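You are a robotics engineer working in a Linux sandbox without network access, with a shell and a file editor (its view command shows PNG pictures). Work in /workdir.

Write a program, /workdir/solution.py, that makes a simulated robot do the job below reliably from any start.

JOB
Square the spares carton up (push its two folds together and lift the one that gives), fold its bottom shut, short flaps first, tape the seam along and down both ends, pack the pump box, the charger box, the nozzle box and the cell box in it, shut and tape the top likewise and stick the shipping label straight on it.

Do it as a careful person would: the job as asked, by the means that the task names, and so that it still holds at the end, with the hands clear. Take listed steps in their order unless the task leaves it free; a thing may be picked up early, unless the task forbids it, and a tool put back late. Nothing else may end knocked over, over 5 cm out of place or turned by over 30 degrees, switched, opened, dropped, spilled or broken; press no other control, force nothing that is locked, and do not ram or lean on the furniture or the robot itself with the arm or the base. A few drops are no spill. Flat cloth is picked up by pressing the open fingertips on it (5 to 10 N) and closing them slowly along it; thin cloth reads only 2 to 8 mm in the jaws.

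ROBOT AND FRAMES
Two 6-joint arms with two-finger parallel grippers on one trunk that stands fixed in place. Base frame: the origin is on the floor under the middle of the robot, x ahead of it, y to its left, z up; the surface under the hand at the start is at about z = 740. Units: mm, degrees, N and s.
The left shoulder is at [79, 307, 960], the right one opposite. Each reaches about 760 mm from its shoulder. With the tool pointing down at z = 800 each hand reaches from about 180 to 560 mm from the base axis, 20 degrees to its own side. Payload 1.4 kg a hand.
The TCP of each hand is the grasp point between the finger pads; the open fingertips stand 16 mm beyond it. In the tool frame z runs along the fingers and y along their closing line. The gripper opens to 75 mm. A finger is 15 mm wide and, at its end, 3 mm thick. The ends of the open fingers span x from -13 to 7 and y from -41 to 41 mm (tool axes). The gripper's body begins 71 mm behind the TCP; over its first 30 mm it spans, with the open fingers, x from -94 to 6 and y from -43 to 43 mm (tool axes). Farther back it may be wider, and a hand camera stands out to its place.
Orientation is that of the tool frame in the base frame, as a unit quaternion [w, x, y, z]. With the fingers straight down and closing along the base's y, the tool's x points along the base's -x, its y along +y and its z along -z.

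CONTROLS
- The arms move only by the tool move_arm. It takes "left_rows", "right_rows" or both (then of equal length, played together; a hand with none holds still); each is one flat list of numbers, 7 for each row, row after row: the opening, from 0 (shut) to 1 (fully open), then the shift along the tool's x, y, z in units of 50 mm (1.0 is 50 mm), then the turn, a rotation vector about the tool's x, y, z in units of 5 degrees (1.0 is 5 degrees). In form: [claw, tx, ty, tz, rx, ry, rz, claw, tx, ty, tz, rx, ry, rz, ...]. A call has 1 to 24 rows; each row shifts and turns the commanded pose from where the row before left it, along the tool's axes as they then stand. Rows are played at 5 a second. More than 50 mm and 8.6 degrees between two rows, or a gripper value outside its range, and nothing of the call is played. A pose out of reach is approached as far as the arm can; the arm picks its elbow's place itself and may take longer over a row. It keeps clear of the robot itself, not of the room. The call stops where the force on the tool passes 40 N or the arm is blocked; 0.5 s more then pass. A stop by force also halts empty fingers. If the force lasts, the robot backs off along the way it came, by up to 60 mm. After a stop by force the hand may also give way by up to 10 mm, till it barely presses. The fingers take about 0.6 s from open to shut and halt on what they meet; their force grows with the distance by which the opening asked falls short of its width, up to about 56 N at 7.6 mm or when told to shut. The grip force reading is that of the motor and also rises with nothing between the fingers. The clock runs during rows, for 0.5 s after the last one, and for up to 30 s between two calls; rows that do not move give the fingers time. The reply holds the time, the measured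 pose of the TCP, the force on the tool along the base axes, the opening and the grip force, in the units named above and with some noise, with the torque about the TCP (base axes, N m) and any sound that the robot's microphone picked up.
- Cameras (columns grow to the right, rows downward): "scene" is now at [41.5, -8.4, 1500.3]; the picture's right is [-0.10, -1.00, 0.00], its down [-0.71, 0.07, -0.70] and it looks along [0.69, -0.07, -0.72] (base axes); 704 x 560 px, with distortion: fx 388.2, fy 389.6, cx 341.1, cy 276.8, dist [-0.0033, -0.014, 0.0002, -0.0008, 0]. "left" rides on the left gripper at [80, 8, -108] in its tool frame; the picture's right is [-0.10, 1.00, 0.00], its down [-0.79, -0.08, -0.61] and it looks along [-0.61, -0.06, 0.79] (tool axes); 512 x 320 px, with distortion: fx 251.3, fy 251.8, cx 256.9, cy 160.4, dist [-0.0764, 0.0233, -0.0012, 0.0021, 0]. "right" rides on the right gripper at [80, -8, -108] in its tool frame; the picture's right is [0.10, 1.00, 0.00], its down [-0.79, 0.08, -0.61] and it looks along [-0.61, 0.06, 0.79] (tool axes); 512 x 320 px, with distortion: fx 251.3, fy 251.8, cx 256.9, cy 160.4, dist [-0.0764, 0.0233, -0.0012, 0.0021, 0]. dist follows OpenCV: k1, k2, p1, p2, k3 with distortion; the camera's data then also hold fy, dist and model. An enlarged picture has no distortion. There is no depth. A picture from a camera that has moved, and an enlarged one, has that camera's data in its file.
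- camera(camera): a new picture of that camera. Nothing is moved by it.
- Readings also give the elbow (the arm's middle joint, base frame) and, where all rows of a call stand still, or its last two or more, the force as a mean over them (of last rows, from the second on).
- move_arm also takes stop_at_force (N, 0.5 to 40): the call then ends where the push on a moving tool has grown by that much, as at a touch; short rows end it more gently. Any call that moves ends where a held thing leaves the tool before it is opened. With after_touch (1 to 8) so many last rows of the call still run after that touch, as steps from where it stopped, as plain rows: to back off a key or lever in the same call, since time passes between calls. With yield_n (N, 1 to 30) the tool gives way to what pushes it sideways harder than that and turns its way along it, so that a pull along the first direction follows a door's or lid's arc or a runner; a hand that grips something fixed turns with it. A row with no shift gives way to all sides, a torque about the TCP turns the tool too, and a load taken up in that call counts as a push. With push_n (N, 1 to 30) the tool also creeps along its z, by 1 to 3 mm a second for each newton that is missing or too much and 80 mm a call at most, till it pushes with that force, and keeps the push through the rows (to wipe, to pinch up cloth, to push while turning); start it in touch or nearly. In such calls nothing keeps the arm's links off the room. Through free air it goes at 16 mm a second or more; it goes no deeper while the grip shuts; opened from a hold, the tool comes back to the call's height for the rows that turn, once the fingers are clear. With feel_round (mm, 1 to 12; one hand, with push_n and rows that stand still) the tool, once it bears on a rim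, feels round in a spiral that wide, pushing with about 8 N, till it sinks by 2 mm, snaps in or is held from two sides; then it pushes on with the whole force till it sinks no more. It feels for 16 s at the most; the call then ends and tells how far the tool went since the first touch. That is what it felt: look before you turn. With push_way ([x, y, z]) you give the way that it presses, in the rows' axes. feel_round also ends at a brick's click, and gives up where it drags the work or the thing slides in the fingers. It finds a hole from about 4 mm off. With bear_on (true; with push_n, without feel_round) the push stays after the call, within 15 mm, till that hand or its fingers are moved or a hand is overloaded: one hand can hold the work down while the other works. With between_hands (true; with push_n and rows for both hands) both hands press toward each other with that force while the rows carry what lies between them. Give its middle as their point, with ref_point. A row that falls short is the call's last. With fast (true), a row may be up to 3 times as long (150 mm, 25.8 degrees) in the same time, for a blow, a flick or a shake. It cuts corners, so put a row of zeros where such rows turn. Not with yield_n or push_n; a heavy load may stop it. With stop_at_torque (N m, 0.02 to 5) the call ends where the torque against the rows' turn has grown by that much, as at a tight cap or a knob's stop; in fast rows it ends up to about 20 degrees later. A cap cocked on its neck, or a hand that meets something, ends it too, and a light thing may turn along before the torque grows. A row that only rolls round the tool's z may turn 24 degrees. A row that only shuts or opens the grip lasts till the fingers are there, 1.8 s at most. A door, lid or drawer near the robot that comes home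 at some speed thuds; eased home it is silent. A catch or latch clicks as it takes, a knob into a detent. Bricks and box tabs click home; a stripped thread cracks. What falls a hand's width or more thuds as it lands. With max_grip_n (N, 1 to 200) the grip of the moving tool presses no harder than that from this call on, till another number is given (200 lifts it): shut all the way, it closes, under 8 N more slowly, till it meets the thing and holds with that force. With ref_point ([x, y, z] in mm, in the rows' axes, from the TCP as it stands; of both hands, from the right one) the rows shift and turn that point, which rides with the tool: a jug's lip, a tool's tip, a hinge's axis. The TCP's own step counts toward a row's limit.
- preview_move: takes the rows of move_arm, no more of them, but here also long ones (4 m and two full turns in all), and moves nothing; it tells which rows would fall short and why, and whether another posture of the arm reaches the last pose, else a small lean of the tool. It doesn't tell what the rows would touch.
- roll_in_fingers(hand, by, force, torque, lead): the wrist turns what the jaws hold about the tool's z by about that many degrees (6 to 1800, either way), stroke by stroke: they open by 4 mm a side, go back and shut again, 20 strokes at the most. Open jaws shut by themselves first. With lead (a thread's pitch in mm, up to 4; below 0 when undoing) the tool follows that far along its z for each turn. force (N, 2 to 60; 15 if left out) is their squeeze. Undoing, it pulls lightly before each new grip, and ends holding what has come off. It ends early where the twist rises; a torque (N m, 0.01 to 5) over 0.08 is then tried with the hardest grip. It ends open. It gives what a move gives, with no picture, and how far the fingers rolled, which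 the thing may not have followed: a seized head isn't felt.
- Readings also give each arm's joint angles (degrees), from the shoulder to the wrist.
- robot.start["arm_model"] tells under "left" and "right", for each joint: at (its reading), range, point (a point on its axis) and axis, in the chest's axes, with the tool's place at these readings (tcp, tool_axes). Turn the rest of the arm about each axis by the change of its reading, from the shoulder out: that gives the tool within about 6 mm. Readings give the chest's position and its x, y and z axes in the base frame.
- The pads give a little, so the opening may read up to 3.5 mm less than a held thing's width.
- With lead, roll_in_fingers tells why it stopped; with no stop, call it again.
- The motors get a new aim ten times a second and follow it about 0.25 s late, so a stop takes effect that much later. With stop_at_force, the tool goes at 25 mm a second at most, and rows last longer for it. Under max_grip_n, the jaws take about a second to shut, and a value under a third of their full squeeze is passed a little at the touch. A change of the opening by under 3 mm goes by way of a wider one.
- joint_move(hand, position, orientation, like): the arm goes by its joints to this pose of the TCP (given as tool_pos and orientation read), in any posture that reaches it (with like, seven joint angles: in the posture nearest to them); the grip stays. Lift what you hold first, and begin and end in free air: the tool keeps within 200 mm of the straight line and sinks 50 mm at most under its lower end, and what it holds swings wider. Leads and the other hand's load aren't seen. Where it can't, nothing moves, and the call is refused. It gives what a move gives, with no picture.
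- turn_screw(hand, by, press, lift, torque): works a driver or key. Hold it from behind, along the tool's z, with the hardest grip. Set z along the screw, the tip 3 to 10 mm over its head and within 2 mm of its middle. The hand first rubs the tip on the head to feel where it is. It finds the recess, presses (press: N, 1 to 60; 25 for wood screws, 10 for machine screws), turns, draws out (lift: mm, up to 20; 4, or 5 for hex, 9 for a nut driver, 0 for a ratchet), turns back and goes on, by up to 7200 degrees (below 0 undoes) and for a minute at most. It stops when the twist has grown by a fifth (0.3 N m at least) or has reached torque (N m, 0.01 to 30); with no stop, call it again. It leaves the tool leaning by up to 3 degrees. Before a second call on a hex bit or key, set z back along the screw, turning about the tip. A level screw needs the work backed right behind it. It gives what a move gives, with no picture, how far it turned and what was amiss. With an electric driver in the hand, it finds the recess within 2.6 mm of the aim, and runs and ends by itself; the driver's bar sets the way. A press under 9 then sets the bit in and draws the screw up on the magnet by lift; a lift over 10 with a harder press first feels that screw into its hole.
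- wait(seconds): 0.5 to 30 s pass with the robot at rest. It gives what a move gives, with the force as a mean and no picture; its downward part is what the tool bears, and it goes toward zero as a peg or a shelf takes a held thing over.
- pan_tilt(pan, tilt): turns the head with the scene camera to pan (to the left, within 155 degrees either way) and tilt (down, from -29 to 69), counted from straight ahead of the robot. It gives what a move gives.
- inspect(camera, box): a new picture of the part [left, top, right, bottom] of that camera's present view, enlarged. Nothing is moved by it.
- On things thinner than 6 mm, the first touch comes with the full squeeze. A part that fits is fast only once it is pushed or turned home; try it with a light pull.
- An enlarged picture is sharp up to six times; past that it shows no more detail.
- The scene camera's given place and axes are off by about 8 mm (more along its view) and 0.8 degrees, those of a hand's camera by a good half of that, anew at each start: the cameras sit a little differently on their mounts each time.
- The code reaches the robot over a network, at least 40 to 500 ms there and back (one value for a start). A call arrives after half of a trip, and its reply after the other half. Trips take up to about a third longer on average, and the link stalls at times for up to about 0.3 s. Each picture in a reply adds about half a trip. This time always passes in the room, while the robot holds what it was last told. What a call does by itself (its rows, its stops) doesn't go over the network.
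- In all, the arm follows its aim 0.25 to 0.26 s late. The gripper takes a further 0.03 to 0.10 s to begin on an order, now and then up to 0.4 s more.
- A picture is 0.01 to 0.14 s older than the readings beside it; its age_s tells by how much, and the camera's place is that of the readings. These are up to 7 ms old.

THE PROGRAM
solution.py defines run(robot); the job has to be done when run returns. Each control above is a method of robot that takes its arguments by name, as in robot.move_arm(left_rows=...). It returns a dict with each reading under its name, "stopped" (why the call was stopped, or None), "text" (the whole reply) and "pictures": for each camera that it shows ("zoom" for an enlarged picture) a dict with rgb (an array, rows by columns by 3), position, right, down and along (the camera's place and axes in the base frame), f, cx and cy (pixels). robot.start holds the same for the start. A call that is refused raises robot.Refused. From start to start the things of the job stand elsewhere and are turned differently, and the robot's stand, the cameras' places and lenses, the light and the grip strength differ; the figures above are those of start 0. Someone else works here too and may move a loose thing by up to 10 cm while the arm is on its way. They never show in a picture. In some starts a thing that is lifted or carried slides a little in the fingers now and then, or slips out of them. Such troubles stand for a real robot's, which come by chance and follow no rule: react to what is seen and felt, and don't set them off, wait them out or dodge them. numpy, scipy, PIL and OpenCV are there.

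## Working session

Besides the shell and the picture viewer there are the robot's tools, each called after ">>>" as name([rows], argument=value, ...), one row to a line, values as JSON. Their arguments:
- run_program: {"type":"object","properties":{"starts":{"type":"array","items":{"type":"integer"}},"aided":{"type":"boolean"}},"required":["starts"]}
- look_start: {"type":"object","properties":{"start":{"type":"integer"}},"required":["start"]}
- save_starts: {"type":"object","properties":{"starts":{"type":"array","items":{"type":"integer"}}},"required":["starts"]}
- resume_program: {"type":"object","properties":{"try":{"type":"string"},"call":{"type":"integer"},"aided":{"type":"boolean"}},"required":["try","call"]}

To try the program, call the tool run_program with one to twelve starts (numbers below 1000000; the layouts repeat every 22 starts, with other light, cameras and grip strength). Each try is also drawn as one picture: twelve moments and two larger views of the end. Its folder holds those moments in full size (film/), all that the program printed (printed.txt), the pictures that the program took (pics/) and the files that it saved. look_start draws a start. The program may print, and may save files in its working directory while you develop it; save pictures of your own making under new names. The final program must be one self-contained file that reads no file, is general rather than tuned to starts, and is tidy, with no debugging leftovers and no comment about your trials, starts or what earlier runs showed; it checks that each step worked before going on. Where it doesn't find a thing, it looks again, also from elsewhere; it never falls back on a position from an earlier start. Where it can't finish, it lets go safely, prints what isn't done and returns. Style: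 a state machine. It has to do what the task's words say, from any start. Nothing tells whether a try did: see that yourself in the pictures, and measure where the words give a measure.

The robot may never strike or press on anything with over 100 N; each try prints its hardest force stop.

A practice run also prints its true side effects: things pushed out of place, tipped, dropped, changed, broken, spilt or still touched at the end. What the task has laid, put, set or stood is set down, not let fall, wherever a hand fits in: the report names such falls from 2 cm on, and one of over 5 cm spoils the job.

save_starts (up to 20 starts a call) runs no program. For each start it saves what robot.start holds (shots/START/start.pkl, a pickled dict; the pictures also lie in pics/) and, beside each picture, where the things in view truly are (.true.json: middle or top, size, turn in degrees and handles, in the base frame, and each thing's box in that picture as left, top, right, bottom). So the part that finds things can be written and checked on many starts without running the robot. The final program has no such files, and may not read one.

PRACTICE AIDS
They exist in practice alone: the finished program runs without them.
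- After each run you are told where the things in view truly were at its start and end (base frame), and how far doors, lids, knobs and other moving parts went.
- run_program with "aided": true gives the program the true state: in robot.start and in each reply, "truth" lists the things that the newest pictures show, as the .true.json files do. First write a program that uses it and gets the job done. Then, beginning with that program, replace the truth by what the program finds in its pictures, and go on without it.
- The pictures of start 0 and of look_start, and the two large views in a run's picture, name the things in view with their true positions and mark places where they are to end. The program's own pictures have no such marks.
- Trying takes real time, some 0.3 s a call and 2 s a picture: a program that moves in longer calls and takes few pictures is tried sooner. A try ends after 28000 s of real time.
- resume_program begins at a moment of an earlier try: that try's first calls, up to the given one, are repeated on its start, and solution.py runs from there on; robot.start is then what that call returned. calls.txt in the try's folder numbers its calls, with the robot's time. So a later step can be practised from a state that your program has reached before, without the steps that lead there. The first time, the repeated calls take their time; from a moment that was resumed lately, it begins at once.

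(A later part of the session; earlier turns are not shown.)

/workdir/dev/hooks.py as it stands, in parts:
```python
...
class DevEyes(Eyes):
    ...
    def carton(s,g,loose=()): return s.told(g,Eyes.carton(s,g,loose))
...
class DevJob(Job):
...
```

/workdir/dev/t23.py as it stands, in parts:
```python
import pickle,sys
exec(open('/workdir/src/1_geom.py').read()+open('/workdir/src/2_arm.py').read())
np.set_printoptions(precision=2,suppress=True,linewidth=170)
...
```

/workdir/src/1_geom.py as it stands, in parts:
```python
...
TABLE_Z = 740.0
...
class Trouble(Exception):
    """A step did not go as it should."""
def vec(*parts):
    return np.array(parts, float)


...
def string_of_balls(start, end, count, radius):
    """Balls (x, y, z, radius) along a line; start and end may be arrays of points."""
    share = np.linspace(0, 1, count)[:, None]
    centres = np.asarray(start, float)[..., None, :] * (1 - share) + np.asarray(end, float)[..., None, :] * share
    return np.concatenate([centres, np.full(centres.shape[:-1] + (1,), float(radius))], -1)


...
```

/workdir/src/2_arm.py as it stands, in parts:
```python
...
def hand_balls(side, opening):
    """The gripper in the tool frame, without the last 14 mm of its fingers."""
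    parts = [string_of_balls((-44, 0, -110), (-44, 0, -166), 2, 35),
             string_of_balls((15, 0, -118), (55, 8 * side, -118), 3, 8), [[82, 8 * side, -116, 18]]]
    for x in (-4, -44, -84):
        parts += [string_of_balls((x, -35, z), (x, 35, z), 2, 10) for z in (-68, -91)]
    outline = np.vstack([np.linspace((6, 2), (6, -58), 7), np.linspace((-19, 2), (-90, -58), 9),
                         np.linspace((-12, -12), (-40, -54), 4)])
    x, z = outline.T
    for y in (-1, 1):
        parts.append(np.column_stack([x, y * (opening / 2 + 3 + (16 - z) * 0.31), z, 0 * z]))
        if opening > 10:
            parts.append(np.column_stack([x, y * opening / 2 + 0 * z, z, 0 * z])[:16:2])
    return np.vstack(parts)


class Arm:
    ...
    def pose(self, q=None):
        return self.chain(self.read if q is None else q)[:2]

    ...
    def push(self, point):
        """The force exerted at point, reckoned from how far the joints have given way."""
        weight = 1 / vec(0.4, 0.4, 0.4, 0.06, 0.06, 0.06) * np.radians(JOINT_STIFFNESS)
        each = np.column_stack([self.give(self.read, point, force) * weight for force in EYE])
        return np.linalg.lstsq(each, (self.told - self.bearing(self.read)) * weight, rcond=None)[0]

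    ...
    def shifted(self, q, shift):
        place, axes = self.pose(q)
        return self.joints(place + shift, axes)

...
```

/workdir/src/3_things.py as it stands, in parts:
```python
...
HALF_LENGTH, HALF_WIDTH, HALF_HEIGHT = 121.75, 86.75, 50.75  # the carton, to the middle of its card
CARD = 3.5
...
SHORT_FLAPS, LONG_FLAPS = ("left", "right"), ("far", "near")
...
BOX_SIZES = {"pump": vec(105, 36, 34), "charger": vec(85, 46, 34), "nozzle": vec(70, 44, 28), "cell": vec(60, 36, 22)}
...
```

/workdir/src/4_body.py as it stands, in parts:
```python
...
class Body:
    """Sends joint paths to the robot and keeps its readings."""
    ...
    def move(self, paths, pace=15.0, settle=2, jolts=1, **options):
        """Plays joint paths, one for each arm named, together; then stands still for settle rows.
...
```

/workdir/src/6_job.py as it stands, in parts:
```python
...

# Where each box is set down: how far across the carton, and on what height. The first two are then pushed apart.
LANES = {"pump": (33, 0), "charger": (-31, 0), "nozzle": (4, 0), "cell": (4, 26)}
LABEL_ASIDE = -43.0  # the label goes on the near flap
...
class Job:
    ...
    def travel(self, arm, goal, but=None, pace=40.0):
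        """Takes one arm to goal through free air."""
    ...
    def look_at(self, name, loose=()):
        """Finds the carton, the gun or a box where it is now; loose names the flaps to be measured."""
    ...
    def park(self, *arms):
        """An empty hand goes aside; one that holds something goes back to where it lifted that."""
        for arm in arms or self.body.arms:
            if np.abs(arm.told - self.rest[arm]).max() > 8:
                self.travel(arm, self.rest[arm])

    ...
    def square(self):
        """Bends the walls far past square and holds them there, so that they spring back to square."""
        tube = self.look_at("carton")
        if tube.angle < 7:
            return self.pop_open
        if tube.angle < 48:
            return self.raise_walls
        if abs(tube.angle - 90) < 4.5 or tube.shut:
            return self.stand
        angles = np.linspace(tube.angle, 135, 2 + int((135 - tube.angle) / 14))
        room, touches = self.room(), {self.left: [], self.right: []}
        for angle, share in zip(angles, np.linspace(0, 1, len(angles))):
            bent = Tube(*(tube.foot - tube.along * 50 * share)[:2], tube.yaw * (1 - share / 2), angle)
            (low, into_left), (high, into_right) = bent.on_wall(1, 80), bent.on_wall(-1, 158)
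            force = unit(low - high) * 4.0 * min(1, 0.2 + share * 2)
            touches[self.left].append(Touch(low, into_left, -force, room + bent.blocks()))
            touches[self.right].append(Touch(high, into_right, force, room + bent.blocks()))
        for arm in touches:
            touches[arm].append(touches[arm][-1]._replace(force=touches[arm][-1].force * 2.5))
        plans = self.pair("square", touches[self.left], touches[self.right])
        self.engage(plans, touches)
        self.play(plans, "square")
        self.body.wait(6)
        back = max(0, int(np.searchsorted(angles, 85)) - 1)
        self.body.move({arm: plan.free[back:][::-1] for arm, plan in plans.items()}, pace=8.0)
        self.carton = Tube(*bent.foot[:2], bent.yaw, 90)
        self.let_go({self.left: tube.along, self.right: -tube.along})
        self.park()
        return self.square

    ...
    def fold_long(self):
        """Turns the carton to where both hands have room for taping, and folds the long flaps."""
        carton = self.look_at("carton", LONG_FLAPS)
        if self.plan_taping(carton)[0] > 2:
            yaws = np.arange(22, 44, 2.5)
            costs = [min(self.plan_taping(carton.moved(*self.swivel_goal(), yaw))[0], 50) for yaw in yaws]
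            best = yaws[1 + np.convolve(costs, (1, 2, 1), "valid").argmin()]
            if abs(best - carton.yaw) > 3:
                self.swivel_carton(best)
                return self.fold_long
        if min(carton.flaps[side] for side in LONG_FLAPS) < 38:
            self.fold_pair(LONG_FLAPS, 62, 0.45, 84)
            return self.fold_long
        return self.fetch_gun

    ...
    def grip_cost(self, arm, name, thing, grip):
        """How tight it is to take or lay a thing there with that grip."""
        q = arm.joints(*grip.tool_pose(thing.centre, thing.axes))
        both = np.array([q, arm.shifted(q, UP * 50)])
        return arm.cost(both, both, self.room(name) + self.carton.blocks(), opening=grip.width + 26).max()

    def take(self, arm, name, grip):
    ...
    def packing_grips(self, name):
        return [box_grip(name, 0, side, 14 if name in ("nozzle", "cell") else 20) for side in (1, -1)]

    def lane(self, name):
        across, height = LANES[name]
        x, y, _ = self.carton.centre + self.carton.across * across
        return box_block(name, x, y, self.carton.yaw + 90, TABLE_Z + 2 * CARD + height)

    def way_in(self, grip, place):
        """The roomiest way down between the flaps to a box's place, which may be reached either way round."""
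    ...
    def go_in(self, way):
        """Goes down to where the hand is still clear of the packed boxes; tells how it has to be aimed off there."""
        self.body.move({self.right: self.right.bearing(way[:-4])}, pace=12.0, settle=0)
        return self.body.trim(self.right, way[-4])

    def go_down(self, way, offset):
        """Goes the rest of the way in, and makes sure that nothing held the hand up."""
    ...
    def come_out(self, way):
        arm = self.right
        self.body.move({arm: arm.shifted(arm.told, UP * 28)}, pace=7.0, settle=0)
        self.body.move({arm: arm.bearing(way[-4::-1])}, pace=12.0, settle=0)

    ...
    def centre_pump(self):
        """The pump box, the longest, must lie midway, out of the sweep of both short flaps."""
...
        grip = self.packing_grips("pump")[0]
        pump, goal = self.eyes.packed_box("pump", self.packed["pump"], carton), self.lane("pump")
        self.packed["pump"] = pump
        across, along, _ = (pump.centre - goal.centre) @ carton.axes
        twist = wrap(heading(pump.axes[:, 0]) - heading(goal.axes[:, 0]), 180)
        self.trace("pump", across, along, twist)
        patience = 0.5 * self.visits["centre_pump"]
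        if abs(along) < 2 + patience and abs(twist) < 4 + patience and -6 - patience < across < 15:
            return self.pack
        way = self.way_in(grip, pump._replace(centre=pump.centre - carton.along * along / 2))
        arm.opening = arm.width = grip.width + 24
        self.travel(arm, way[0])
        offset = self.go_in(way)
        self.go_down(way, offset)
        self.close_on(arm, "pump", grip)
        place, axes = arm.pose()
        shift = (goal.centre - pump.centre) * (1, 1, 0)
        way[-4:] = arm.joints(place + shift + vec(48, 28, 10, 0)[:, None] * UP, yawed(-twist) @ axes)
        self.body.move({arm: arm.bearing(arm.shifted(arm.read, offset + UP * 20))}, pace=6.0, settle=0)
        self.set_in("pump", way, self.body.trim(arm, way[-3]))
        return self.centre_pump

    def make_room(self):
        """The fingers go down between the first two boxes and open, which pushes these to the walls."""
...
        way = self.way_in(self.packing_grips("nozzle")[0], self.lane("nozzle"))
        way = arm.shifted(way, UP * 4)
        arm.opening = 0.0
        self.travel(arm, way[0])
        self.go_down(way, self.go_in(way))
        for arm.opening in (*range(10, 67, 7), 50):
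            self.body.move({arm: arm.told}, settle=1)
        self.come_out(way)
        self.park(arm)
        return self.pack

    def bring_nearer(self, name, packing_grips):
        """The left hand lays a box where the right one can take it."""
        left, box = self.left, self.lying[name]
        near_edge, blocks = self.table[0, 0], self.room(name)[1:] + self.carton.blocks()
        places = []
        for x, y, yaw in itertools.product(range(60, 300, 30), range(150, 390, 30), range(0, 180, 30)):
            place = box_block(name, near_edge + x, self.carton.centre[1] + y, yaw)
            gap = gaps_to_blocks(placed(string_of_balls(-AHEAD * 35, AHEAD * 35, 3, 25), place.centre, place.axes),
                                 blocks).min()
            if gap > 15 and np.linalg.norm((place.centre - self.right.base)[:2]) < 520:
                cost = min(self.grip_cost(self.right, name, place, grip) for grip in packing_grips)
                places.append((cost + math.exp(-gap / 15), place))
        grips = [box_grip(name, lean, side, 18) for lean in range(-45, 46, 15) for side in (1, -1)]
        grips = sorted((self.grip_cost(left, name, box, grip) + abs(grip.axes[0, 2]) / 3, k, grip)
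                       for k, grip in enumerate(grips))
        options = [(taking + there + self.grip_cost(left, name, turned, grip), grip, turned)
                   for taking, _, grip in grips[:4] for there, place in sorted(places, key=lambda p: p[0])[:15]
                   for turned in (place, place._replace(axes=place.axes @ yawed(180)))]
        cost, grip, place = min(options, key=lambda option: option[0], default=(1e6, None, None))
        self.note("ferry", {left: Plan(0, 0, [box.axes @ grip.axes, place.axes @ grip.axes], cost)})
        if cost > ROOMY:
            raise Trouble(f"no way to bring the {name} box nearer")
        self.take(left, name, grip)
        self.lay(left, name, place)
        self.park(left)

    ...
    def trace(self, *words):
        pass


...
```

>>> resume_program(try="064_start18", call=519, aided=true)

```text
start 18: the program ran to its end; ended at 1068 s after 53 calls; force stops 0; side effects: sp pump is still touched; picture: runs/066_start18/film.png
truly, at the start (base frame, mm): spares carton middle [425.0, -50.0, 742.0], turned -90.0 degrees; pump box middle [311.0, 191.0, 757.0], turned 59.0 degrees; spares carton inside top [380.0, -50.0, 828.0], turned -90.0 degrees; charger box middle [534.0, 256.0, 757.0], turned 55.0 degrees; nozzle box middle [419.0, 256.0, 754.0], turned 120.0 degrees; cell box middle [472.0, 149.0, 751.0], turned -112.0 degrees; shipping label middle [665.0, 160.0, 815.0], turned -90.0 degrees; spares carton front bottom flap middle [331.0, -50.0, 742.0], turned to 0.0 degrees (shut 90.0, open 0.0); spares carton left bottom flap middle [335.0, -15.0, 749.0], turned to 0.0 degrees (shut 90.0, open 0.0); spares carton back bottom flap middle [331.0, -220.0, 752.0], turned to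 0.0 degrees (shut 90.0, open 0.0); spares carton left wall middle [425.0, -15.0, 749.0], turned to 2.0 degrees (shut 90.0, open 0.0); spares carton back wall middle [425.0, -220.0, 752.0], turned to 178.0 degrees (shut 90.0, open 0.0); spares carton front top flap middle [519.0, -50.0, 742.0], turned to 0.0 degrees (shut 90.0, open 0.0); spares carton left top flap middle [515.0, -15.0, 749.0], turned to 0.0 degrees (shut 90.0, open 0.0); spares carton back top flap middle [519.0, -220.0, 752.0], turned to 0.0 degrees (shut 90.0, open 0.0); folded teal t-shirt middle [307.0, 496.0, 769.0], turned -89.0 degrees
truly, at the end (base frame, mm): spares carton middle [478.0, -144.0, 792.0], turned -88.0 degrees; pump box middle [307.0, 129.0, 787.0], turned -29.0 degrees; spares carton inside top [392.0, -146.0, 748.0], turned -88.0 degrees; charger box middle [534.0, 256.0, 757.0], turned 55.0 degrees; nozzle box middle [419.0, 256.0, 754.0], turned 120.0 degrees; cell box middle [554.0, 160.0, 751.0], turned -108.0 degrees; shipping label middle [665.0, 160.0, 815.0], turned -90.0 degrees; spares carton left wall middle [388.0, -22.0, 792.0], turned to 91.5 degrees (shut 90.0, open 0.0); spares carton left top flap middle [388.0, -22.0, 882.0], turned to 0.0 degrees (shut 90.0, open 0.0); spares carton left bottom flap middle [388.0, -66.0, 746.0], turned to 90.5 degrees (shut 90.0, open 0.0); spares carton back wall middle [305.0, -144.0, 793.0], turned to 88.5 degrees (shut 90.0, open 0.0); spares carton back bottom flap middle [348.0, -143.0, 742.0], turned to 90.0 degrees (shut 90.0, open 0.0); spares carton back top flap middle [305.0, -144.0, 886.0], turned to 0.3 degrees (shut 90.0, open 0.0); spares carton front bottom flap middle [435.0, -145.0, 742.0], turned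 to 90.0 degrees (shut 90.0, open 0.0); folded teal t-shirt middle [307.0, 496.0, 769.0], turned -89.0 degrees; spares carton front top flap middle [478.0, -144.0, 886.0], turned to 0.7 degrees (shut 90.0, open 0.0)
truly, parts that move: spares carton front bottom flap turns from 90 (shut) to 0 (open) degrees: 0 at the start, 0 to 90.3 on the way, 90 at the end; spares carton left bottom flap turns from 90 (shut) to 0 (open) degrees: 0 at the start, 0 to 156.4 on the way, 90.5 at the end; spares carton back bottom flap turns from 90 (shut) to 0 (open) degrees: 0 at the start, 0 to 90.4 on the way, 90 at the end; spares carton left wall turns from 90 (shut) to 0 (open) degrees: 2 at the start, 2 to 135 on the way, 91.5 at the end; spares carton back wall turns from 90 (shut) to 0 (open) degrees: 178 at the start, 45 to 178 on the way, 88.5 at the end; spares carton front top flap turns from 90 (shut) to 0 (open) degrees: 0 at the start, 0 to 4.2 on the way, 0.7 at the end; spares carton left top flap turns from 90 (shut) to 0 (open) degrees: 0 at the start, 0 to 0 on the way, 0 at the end; spares carton back top flap turns from 90 (shut) to 0 (open) degrees: 0 at the start, -2.3 to 2.6 on the way, 0.3 at the end
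 cal 34 [ 2.3 -4.2  0.4 -0.  -0.1  0.7] [-4.2  3.4 -2. ] [ 0.1 -0. ] [-0.1  0.1 -0.1 -0.6 -1.8  0.7] [ 1.3 -0.3  0.5] [ 0.3 -0.4] [-0.1  0.6  0.4  0.7  0.9 -0.6]
resume 977.8 981.3 pack
== pack 981
  see carton [ 386.3 -147.3] yaw 1.5 l 0 r 0 f -1 n 3 err [-5  0  0  0  0 -2  3]
pum(-3 -2 0)   plan ferry l 0.01 (0,89)-(0,89)
    grip pump 35.0 tcp [310.  188.8 769.2] box-in-tool [-2.3  0.2 12.2] dyaw 0.7 tilt 0 F [ 0.  -1.  -1.6] 
    load pump tcp [301.9 125.6 795.7] box-in-tool [ 0.2  4.8 12.7] dyaw 0.3 tilt 2 F [ 0.  -0.3 -0.7] 
== pack 1011
  see carton [ 386.4 -147. ] yaw 1.6 l 0 r 0 f -1 n 3 err [-5  0  0  0  0 -2  3]
pum(-3 -2 0)   plan in r 2.26 (-143,89)-(2,89)
    grip pump 35.0 tcp [300.  127.6 766.2] box-in-tool [-2.1  2.6  9.2] dyaw -0.5 tilt 0 F [ 0.1 -0.2 -0.3] 
pack: something is in the way inside the carton
== pack 1061
  see carton [ 388.6 -147.5] yaw 1.3 l 0 r 0 f 0 n 2 err [-3  0 -1  0  0 -1  1]
pack: the pump box is not to be seen
HALT
```

```bash
cd /workdir; tail -22 runs/066_start18/calls.txt | tr '\n' ';'; cat > dev/x_pack.py <<'E'
_mv=Body.move
def mv(s,paths,**k):
    _mv(s,paths,**k);A=s.right;J=JOB[0]
    if A in paths and A.pose()[0][2]<900 and isinstance(J.carton,Carton) and np.linalg.norm((A.pose()[0]-J.carton.centre)[:2])<100:
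        c=J.carton;o=vec(*c.centre[:2],740);t=s.robot.truth.get(NAME[0]+' box');fresh=t and t['at']==s.robot.t
        print('     at',(A.pose()[0]-o)@c.axes,'told',(A.pose(A.told)[0]-o)@c.axes,'F',A.push(A.pose()[0])@c.axes,'w %.0f'%A.width,'box',((vec(*t['centre'])-o)@c.axes,t['yaw'],t.get('tilt')) if fresh else '')
Body.move=mv;JOB=[];NAME=['pump']
_i=DevJob.__init__
def init(s,r): _i(s,r);JOB.append(s)
DevJob.__init__=init
_l=DevJob.lane
def lane(s,n): NAME[0]=n;return _l(s,n)
DevJob.lane=lane
E
python3 dev/build.py at=066:pack:1 VERBOSE=grip,set,load,pump UNTIL=fold_short MAXREP=12 RECOVER=0 x=x_pack.py
```

```text
551 1038.3 s move_arm;552 1039.9 s move_arm;553 1041.0 s move_arm;554 1043.6 s move_arm;555 1044.6 s move_arm;556 1046.4 s move_arm;557 1048.0 s move_arm;558 1052.3 s move_arm;559 1053.1 s joint_move;560 1056.1 s move_arm;561 1061.4 s move_arm;562 1061.4 s inspect;563 1061.6 s inspect;564 1062.4 s inspect;565 1063.9 s pan_tilt;566 1065.0 s wait;567 1065.0 s camera;568 1065.2 s inspect;569 1066.9 s pan_tilt;570 1068.0 s wait;571 1068.0 s camera;572 1068.2 s inspect;resume 066_start18 call 538 1011.2 1011.2
```

>>> resume_program(try="066_start18", call=538, aided=true)

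```text
start 18: the program ran to its end; ended at 1056 s after 24 calls; force stops 0; side effects: sp pump is still touched; picture: runs/067_start18/film.png
truly, at the start (base frame, mm): spares carton middle [425.0, -50.0, 742.0], turned -90.0 degrees; pump box middle [311.0, 191.0, 757.0], turned 59.0 degrees; spares carton inside top [380.0, -50.0, 828.0], turned -90.0 degrees; charger box middle [534.0, 256.0, 757.0], turned 55.0 degrees; nozzle box middle [419.0, 256.0, 754.0], turned 120.0 degrees; cell box middle [472.0, 149.0, 751.0], turned -112.0 degrees; shipping label middle [665.0, 160.0, 815.0], turned -90.0 degrees; spares carton front bottom flap middle [331.0, -50.0, 742.0], turned to 0.0 degrees (shut 90.0, open 0.0); spares carton left bottom flap middle [335.0, -15.0, 749.0], turned to 0.0 degrees (shut 90.0, open 0.0); spares carton back bottom flap middle [331.0, -220.0, 752.0], turned to 0.0 degrees (shut 90.0, open 0.0); spares carton left wall middle [425.0, -15.0, 749.0], turned to 2.0 degrees (shut 90.0, open 0.0); spares carton back wall middle [425.0, -220.0, 752.0], turned to 178.0 degrees (shut 90.0, open 0.0); spares carton front top flap middle [519.0, -50.0, 742.0], turned to 0.0 degrees (shut 90.0, open 0.0); spares carton left top flap middle [515.0, -15.0, 749.0], turned to 0.0 degrees (shut 90.0, open 0.0); spares carton back top flap middle [519.0, -220.0, 752.0], turned to 0.0 degrees (shut 90.0, open 0.0); folded teal t-shirt middle [307.0, 496.0, 769.0], turned -89.0 degrees
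truly, at the end (base frame, mm): spares carton middle [478.0, -144.0, 792.0], turned -88.0 degrees; pump box middle [399.0, -147.0, 982.0], turned 92.0 degrees; charger box middle [534.0, 256.0, 757.0], turned 55.0 degrees; nozzle box middle [419.0, 256.0, 754.0], turned 120.0 degrees; cell box middle [554.0, 160.0, 751.0], turned -108.0 degrees; shipping label middle [665.0, 160.0, 815.0], turned -90.0 degrees; spares carton front top flap middle [478.0, -144.0, 886.0], turned to 0.7 degrees (shut 90.0, open 0.0); spares carton back top flap middle [305.0, -144.0, 886.0], turned to 0.3 degrees (shut 90.0, open 0.0); spares carton right top flap middle [395.0, -266.0, 882.0], turned to -0.1 degrees (shut 90.0, open 0.0); spares carton left top flap middle [388.0, -22.0, 882.0], turned to 0.0 degrees (shut 90.0, open 0.0); spares carton back wall middle [305.0, -144.0, 793.0], turned to 88.5 degrees (shut 90.0, open 0.0); spares carton right wall middle [395.0, -266.0, 792.0], turned to 91.5 degrees (shut 90.0, open 0.0); spares carton left wall middle [388.0, -22.0, 792.0], turned to 91.5 degrees (shut 90.0, open 0.0); spares carton front bottom flap middle [435.0, -145.0, 742.0], turned to 90.0 degrees (shut 90.0, open 0.0); spares carton back bottom flap middle [348.0, -143.0, 742.0], turned to 90.0 degrees (shut 90.0, open 0.0); spares carton right bottom flap middle [395.0, -223.0, 746.0], turned to 89.8 degrees (shut 90.0, open 0.0)
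truly, parts that move: spares carton front bottom flap turns from 90 (shut) to 0 (open) degrees: 0 at the start, 0 to 90 on the way, 90 at the end; spares carton left bottom flap turns from 90 (shut) to 0 (open) degrees: 0 at the start, 0 to 90.5 on the way, 90.5 at the end; spares carton back bottom flap turns from 90 (shut) to 0 (open) degrees: 0 at the start, 0 to 90 on the way, 90 at the end; spares carton left wall turns from 90 (shut) to 0 (open) degrees: 2 at the start, 2 to 91.5 on the way, 91.5 at the end; spares carton back wall turns from 90 (shut) to 0 (open) degrees: 178 at the start, 88.5 to 178 on the way, 88.5 at the end; spares carton front top flap turns from 90 (shut) to 0 (open) degrees: 0 at the start, 0 to 1.1 on the way, 0.7 at the end; spares carton left top flap turns from 90 (shut) to 0 (open) degrees: 0 at the start, 0 to 0 on the way, 0 at the end; spares carton back top flap turns from 90 (shut) to 0 (open) degrees: 0 at the start, 0 to 0.3 on the way, 0.3 at the end
resume 1011.2 1013.4 pack
== pack 1013
  see carton [ 386.4 -147.1] yaw 1.5 l 0 r 0 f -1 n 3 err [-5  0  0  0  0 -2  3]
pum(-3 -2 -1)   plan in r 2.28 (-153,89)-(36,89)
    grip pump 35.0 tcp [301.8 128.4 766.6] box-in-tool [-1.1  2.4  9.6] dyaw 0.1 tilt 0 F [ 0.  -0.4  0.1] 
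     at [  9.5  -0.3 117.1] told [ 11.2  -0.4 118.2] F [-0.1 -0.3 -0.6] w 35 box (array([ 12.6,   1.8, 112. ]), 92.0, 2)
     at [31.3 -2.7 83.3] told [34.6 -0.8 85.6] F [-0.2 -0.1  0. ] w 35 box (array([34.6, -0.8, 78. ]), 92.0, 2)
     at [33.8  0.1 82.4] told [36.3  1.3 84.8] F [-0.3 -0.2  0.1] w 35 box (array([37.6,  1.1, 77. ]), 92.0, 2)
     at [36.8  2.6 49.4] told [36.5  1.4 46.8] F [ 0.  -0.6 -2.2] w 35 box (array([41.7,  3. , 44. ]), 92.0, 2)
     at [37.6  1.4 47.6] told [32.6 -1.9 46.8] F [-0.7 -0.7 -1.1] w 35 box (array([42.7,  4. , 43. ]), 92.0, 2)
     at [45.1  5.3 43.8] told [32.6 -1.9 29.9] F [-0.3 -1.7 -6.4] w 35 box (array([50.8,  6.8, 40. ]), 92.0, 4)
     at [29.6 -2.7 52.5] told [32.6 -1.9 57.9] F [-0.3  0.1  1.3] w 35 box (array([33.5, -1.8, 47. ]), 92.0, 2)
pack: something is in the way inside the carton
HALT
```

```bash
cd /workdir; python3 - <<'E'
p='/workdir/src/6_job.py';s=open(p).read()
s=s.replace('''# Where each box is set down: how far across the carton, and on what height. The first two are then pushed apart.
LANES = {"pump": (33, 0), "charger": (-31, 0), "nozzle": (4, 0), "cell": (4, 26)}''','''# Where each box is set down: how far across the carton, and on what height. The first two are then pushed to
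# the walls, where the hand itself is too wide to set them.
LANES = {"pump": (14, 0), "charger": (-17, 0), "nozzle": (5, -2), "cell": (5, 26)}''')
a=s.index('    def make_room(self):');b=s.index('    def bring_nearer')
s=s[:a]+'''    def make_room(self):
        """The fingers go down beside the box packed last and open, which pushes it to the nearer wall."""
        arm, carton = self.right, self.look_at("carton")
        name = list(self.packed)[-1]
        lane, width = LANES[name][0], BOX_SIZES[name][1]
        outward = carton.across * np.sign(lane)
        beside = self.lane(name)._replace(centre=self.lane(name).centre - outward * (width / 2 + 17))
        way = self.way_in(self.packing_grips(name)[0], beside)
        arm.opening = arm.width = 0.0
        self.travel(arm, way[0])
        self.go_down(way, self.go_in(way))
        start, stroke = arm.told, HALF_WIDTH - 45 - width - (beside.centre - carton.centre) @ outward
        for share in np.linspace(0, 1, 9)[1:]:
            arm.opening = 66 * share
            self.body.move({arm: arm.shifted(start, outward * stroke * share)}, settle=1)
        arm.opening = 40.0
        self.body.move({arm: arm.told})
        self.trace("set", name)
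        self.come_out(way)
        self.park(arm)
        return self.pack

'''+s[b:]
s=s.replace('''-6 - patience < across < 15:
            return self.pack''','''abs(across) < 7 + patience:
            return self.make_room''')
s=s.replace('''        self.look_at("carton", LONG_FLAPS)
        box = self.look_at(name)
        grips = self.packing_grips(name)
        grip = min(grips, key=lambda grip: self.grip_cost(self.right, name, box, grip))
        if self.grip_cost(self.right, name, box, grip) > 2:
            self.bring_nearer(name, grips)
            return self.pack
        way = self.way_in(grip, self.lane(name))
        self.take(self.right, name, grip)
''','''        self.look_at("carton")
        if self.grips[self.right] is None:
            box, grips = self.look_at(name), self.packing_grips(name)
            grip = min(grips, key=lambda grip: self.grip_cost(self.right, name, box, grip))
            if self.grip_cost(self.right, name, box, grip) > 2:
                self.bring_nearer(name, grips)
                return self.pack
            self.take(self.right, name, grip)
        way = self.way_in(self.grips[self.right], self.lane(name))
''')
s=s.replace("self.carton.yaw + 90, TABLE_Z + 2 * CARD + height)","self.carton.yaw + 90, TABLE_Z + 2 * CARD + height)")
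s=s.replace('''        self.packed["pump"] = pump
''','''        if pump is None:
            raise Trouble("the pump box is not to be seen in the carton")
        self.packed["pump"] = pump
''')
open(p,'w').write(s)
p='/workdir/src/2_arm.py';s=open(p).read()
s=s.replace("string_of_balls((x, -35, z), (x, 35, z), 2, 10) for z in (-68, -91)]","string_of_balls((x, -38, z), (x, 38, z), 2, 10) for z in (-68, -91)]")
open(p,'w').write(s)
E
python3 dev/build.py at=066:pack:1 VERBOSE=grip,set,load,pump UNTIL=fold_short MAXREP=12 RECOVER=0 x=x_pack.py
```

```text
resume 066_start18 call 538 1011.2 1011.2
```

>>> resume_program(try="066_start18", call=538, aided=true)

```text
start 18: the program ran to its end; ended at 1206 s after 102 calls; force stops 0; side effects: none; picture: runs/068_start18/film.png
truly, at the start (base frame, mm): spares carton middle [425.0, -50.0, 742.0], turned -90.0 degrees; pump box middle [311.0, 191.0, 757.0], turned 59.0 degrees; spares carton inside top [380.0, -50.0, 828.0], turned -90.0 degrees; charger box middle [534.0, 256.0, 757.0], turned 55.0 degrees; nozzle box middle [419.0, 256.0, 754.0], turned 120.0 degrees; cell box middle [472.0, 149.0, 751.0], turned -112.0 degrees; shipping label middle [665.0, 160.0, 815.0], turned -90.0 degrees; spares carton front bottom flap middle [331.0, -50.0, 742.0], turned to 0.0 degrees (shut 90.0, open 0.0); spares carton left bottom flap middle [335.0, -15.0, 749.0], turned to 0.0 degrees (shut 90.0, open 0.0); spares carton back bottom flap middle [331.0, -220.0, 752.0], turned to 0.0 degrees (shut 90.0, open 0.0); spares carton left wall middle [425.0, -15.0, 749.0], turned to 2.0 degrees (shut 90.0, open 0.0); spares carton back wall middle [425.0, -220.0, 752.0], turned to 178.0 degrees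 (shut 90.0, open 0.0); spares carton front top flap middle [519.0, -50.0, 742.0], turned to 0.0 degrees (shut 90.0, open 0.0); spares carton left top flap middle [515.0, -15.0, 749.0], turned to 0.0 degrees (shut 90.0, open 0.0); spares carton back top flap middle [519.0, -220.0, 752.0], turned to 0.0 degrees (shut 90.0, open 0.0); folded teal t-shirt middle [307.0, 496.0, 769.0], turned -89.0 degrees
truly, at the end (base frame, mm): spares carton middle [484.0, -144.0, 792.0], turned -90.0 degrees; pump box middle [452.0, -142.0, 764.0], turned 91.0 degrees; spares carton inside top [397.0, -145.0, 748.0], turned -90.0 degrees; charger box middle [380.0, -146.0, 764.0], turned 90.0 degrees; nozzle box middle [419.0, 256.0, 754.0], turned 120.0 degrees; cell box middle [554.0, 160.0, 751.0], turned -108.0 degrees; shipping label middle [665.0, 160.0, 815.0], turned -90.0 degrees; spares carton front top flap middle [484.0, -144.0, 886.0], turned to -0.4 degrees (shut 90.0, open 0.0); spares carton back top flap middle [310.0, -141.0, 887.0], turned to 0.3 degrees (shut 90.0, open 0.0); spares carton right top flap middle [398.0, -264.0, 883.0], turned to -0.1 degrees (shut 90.0, open 0.0); spares carton left top flap middle [396.0, -21.0, 883.0], turned to 0.0 degrees (shut 90.0, open 0.0); spares carton back wall middle [310.0, -141.0, 793.0], turned to 88.5 degrees (shut 90.0, open 0.0); spares carton right wall middle [397.0, -264.0, 793.0], turned to 91.5 degrees (shut 90.0, open 0.0); spares carton left wall middle [396.0, -21.0, 793.0], turned to 91.5 degrees (shut 90.0, open 0.0); spares carton front bottom flap middle [440.0, -145.0, 742.0], turned to 90.0 degrees (shut 90.0, open 0.0); spares carton back bottom flap middle [353.0, -140.0, 742.0], turned to 89.9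 degrees (shut 90.0, open 0.0)
truly, parts that move: spares carton front bottom flap turns from 90 (shut) to 0 (open) degrees: 0 at the start, 0 to 90 on the way, 90 at the end; spares carton left bottom flap turns from 90 (shut) to 0 (open) degrees: 0 at the start, 0 to 90.5 on the way, 89.7 at the end; spares carton back bottom flap turns from 90 (shut) to 0 (open) degrees: 0 at the start, 0 to 89.9 on the way, 89.9 at the end; spares carton left wall turns from 90 (shut) to 0 (open) degrees: 2 at the start, 2 to 91.5 on the way, 91.5 at the end; spares carton back wall turns from 90 (shut) to 0 (open) degrees: 178 at the start, 88.5 to 178 on the way, 88.5 at the end; spares carton front top flap turns from 90 (shut) to 0 (open) degrees: 0 at the start, -1.5 to 0.8 on the way, -0.4 at the end; spares carton left top flap turns from 90 (shut) to 0 (open) degrees: 0 at the start, 0 to 0 on the way, 0 at the end; spares carton back top flap turns from 90 (shut) to 0 (open) degrees: 0 at the start, 0 to 0.3 on the way, 0.3 at the end
] box-in-tool [-4.8 -0.4  8.1] dyaw 1.2 tilt 0 F [-0.1 -0.6  0.5] 
    load charger tcp [301.2 128.5 793.8] box-in-tool [-0.8  4.4  8.8] dyaw 1.4 tilt 1 F [ 0.3 -0.3  0.4] 
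== pack 1133
  see carton [ 392.4 -145.3] yaw -0.1 l 0 r 0 f -1 n 3 err [-5 -1  0  0  0  1  3]
cha(-3 -1 0)     grip charger 44.9 tcp [303.7 129.  766.5] box-in-tool [-0.7  1.5  9.5] dyaw -0.4 tilt 0 F [-0.2 -0.4  0.1] 
  plan in r 1.16 (26,77)-(-6,89)
     at [ -5.5  -0.5 118.2] told [ -3.8  -0.  118.2] F [ 0.   0.1 -1.3] w 45 box (array([ -2.4,  -0.7, 113. ]), 90.0, 2)
     at [-15.6  -0.6  85.6] told [-15.6   0.5  85.2] F [-0.1  0.1 -1.4] w 45 box (array([-11.4,  -1.7,  81. ]), 90.0, 2)
     at [-17.1   1.   82.8] told [-17.    1.7  82. ] F [-0.   0.  -1.6] w 45 box (array([-12.4,  -0.7,  78. ]), 90.0, 2)
     at [-16.9   1.3  45.3] told [-16.8   1.8  43.9] F [-0.  -0.1 -1.9] w 45 box (array([-12.4,   0.3,  40. ]), 90.0, 2)
     at [-16.9   1.3  45.3] told [-16.9   1.1  43.9] F [ 0.  -0.1 -2. ] w 45 box (array([-12.4,   0.3,  40. ]), 90.0, 2)
     at [-17.4   1.   32.8] told [-16.9   1.1  31.1] F [ 0.  -0.1 -2.2] w 45 box (array([-12.4,   0.3,  28. ]), 90.0, 2)
    set charger tcp [ 375.1 -144.3  772.8] box-in-tool [ 0.7 -4.9  4.8] dyaw -0.3 tilt 2 F [ 0.  -0.1 -2.2] 
     at [-18.7   0.2  31.5] told [-16.9   1.1  31.1] F [-0.1 -0.   0. ] w 62 box (array([-12.4,  -0.7,  24. ]), 90.0, 0)
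     at [-19.5  -0.4  56.2] told [-16.9   1.1  59.1] F [-0.4  0.2  1.8] w 62 box (array([-12.4,  -0.7,  24. ]), 90.0, 0)
== make_room 1182
  see carton [ 392.6 -145.6] yaw -0.0 l 0 r 0 f -1 n 3 err [-5 -2  0  0  0  1  3]
  plan in r 1.33 (23,77)-(-141,89)
     at [  6.1  -0.1 117.3] told [  6.9  -0.3 115.3] F [ 0.  -0.1 -0.9] w 0 box (array([-12.6,  -0.4,  24. ]), 90.0, 0)
     at [20.4 -2.1 84.2] told [23.  -0.9 82.5] F [ 0.  -0.  -0.6] w 0 box (array([-12.6,  -0.4,  24. ]), 90.0, 0)
     at [22.9 -0.7 81.6] told [25.5  0.3 80.8] F [-0.1 -0.  -0.2] w 0 box (array([-12.6,  -0.4,  24. ]), 90.0, 0)
     at [27.3  1.8 48.6] told [25.5  0.3 42.8] F [ 0.1 -0.5 -2.4] w 0 box (array([-12.6,  -0.4,  24. ]), 90.0, 0)
     at [28.4  2.4 47.2] told [21.5 -2.4 42.8] F [-0.6 -0.7 -1.5] w 0 box (array([-12.6,  -0.4,  24. ]), 90.0, 0)
     at [33.5  4.5 43.4] told [21.5 -2.4 26.7] F [ 0.1 -1.4 -6.7] w 0 box (array([-12.6,  -0.4,  24. ]), 90.0, 0)
     at [19.  -3.6 52.3] told [21.5 -2.4 54.7] F [-0.2  0.3  1.2] w 0 box (array([-12.6,  -0.4,  24. ]), 90.0, 0)
make_room: something is in the way inside the carton
HALT
```

```bash
cd /workdir; wc -l src/*.py dev/build.py dev/hooks.py; ls dev; ls runs | tail -5
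```

```text
   118 src/1_geom.py
   266 src/2_arm.py
   202 src/3_things.py
   115 src/4_body.py
   448 src/5_eyes.py
   983 src/6_job.py
    21 dev/build.py
   153 dev/hooks.py
  2306 total
build.py
e1.py
e10.py
e11.py
e12.py
e13.py
e14.py
e15.py
e16.py
e17.py
e18.py
e19.py
e2.py
e20.py
e3.py
e4.py
e5.py
e6.py
e7.py
e8.py
e9.py
hooks.py
k0.py
lastzoom.py
lib0.py
lib1.py
lib2.py
mk.sh
mock.py
mont.py
off.py
off0.py
src_bak1
src_bak2
t1.py
t10.py
t11.py
t2.py
t20.py
t21.py
t22.py
t23.py
t24.py
t3.py
t30.py
t31.py
t32.py
t33.py
t34.py
t35.py
t36.py
t37.py
t38.py
t39.py
t4.py
t40.py
t41.py
t42.py
t43.py
t44.py
t45.py
t46.py
t5.py
t6.py
t7.py
t8.py
t9.py
vis0.py
x_cal.py
x_fric.py
x_l.py
x_label.py
x_label2.py
x_pack.py
x_pole.py
x_thr.py
x_zoom.py
065_start6
065_start9
066_start18
067_start18
068_start18
```

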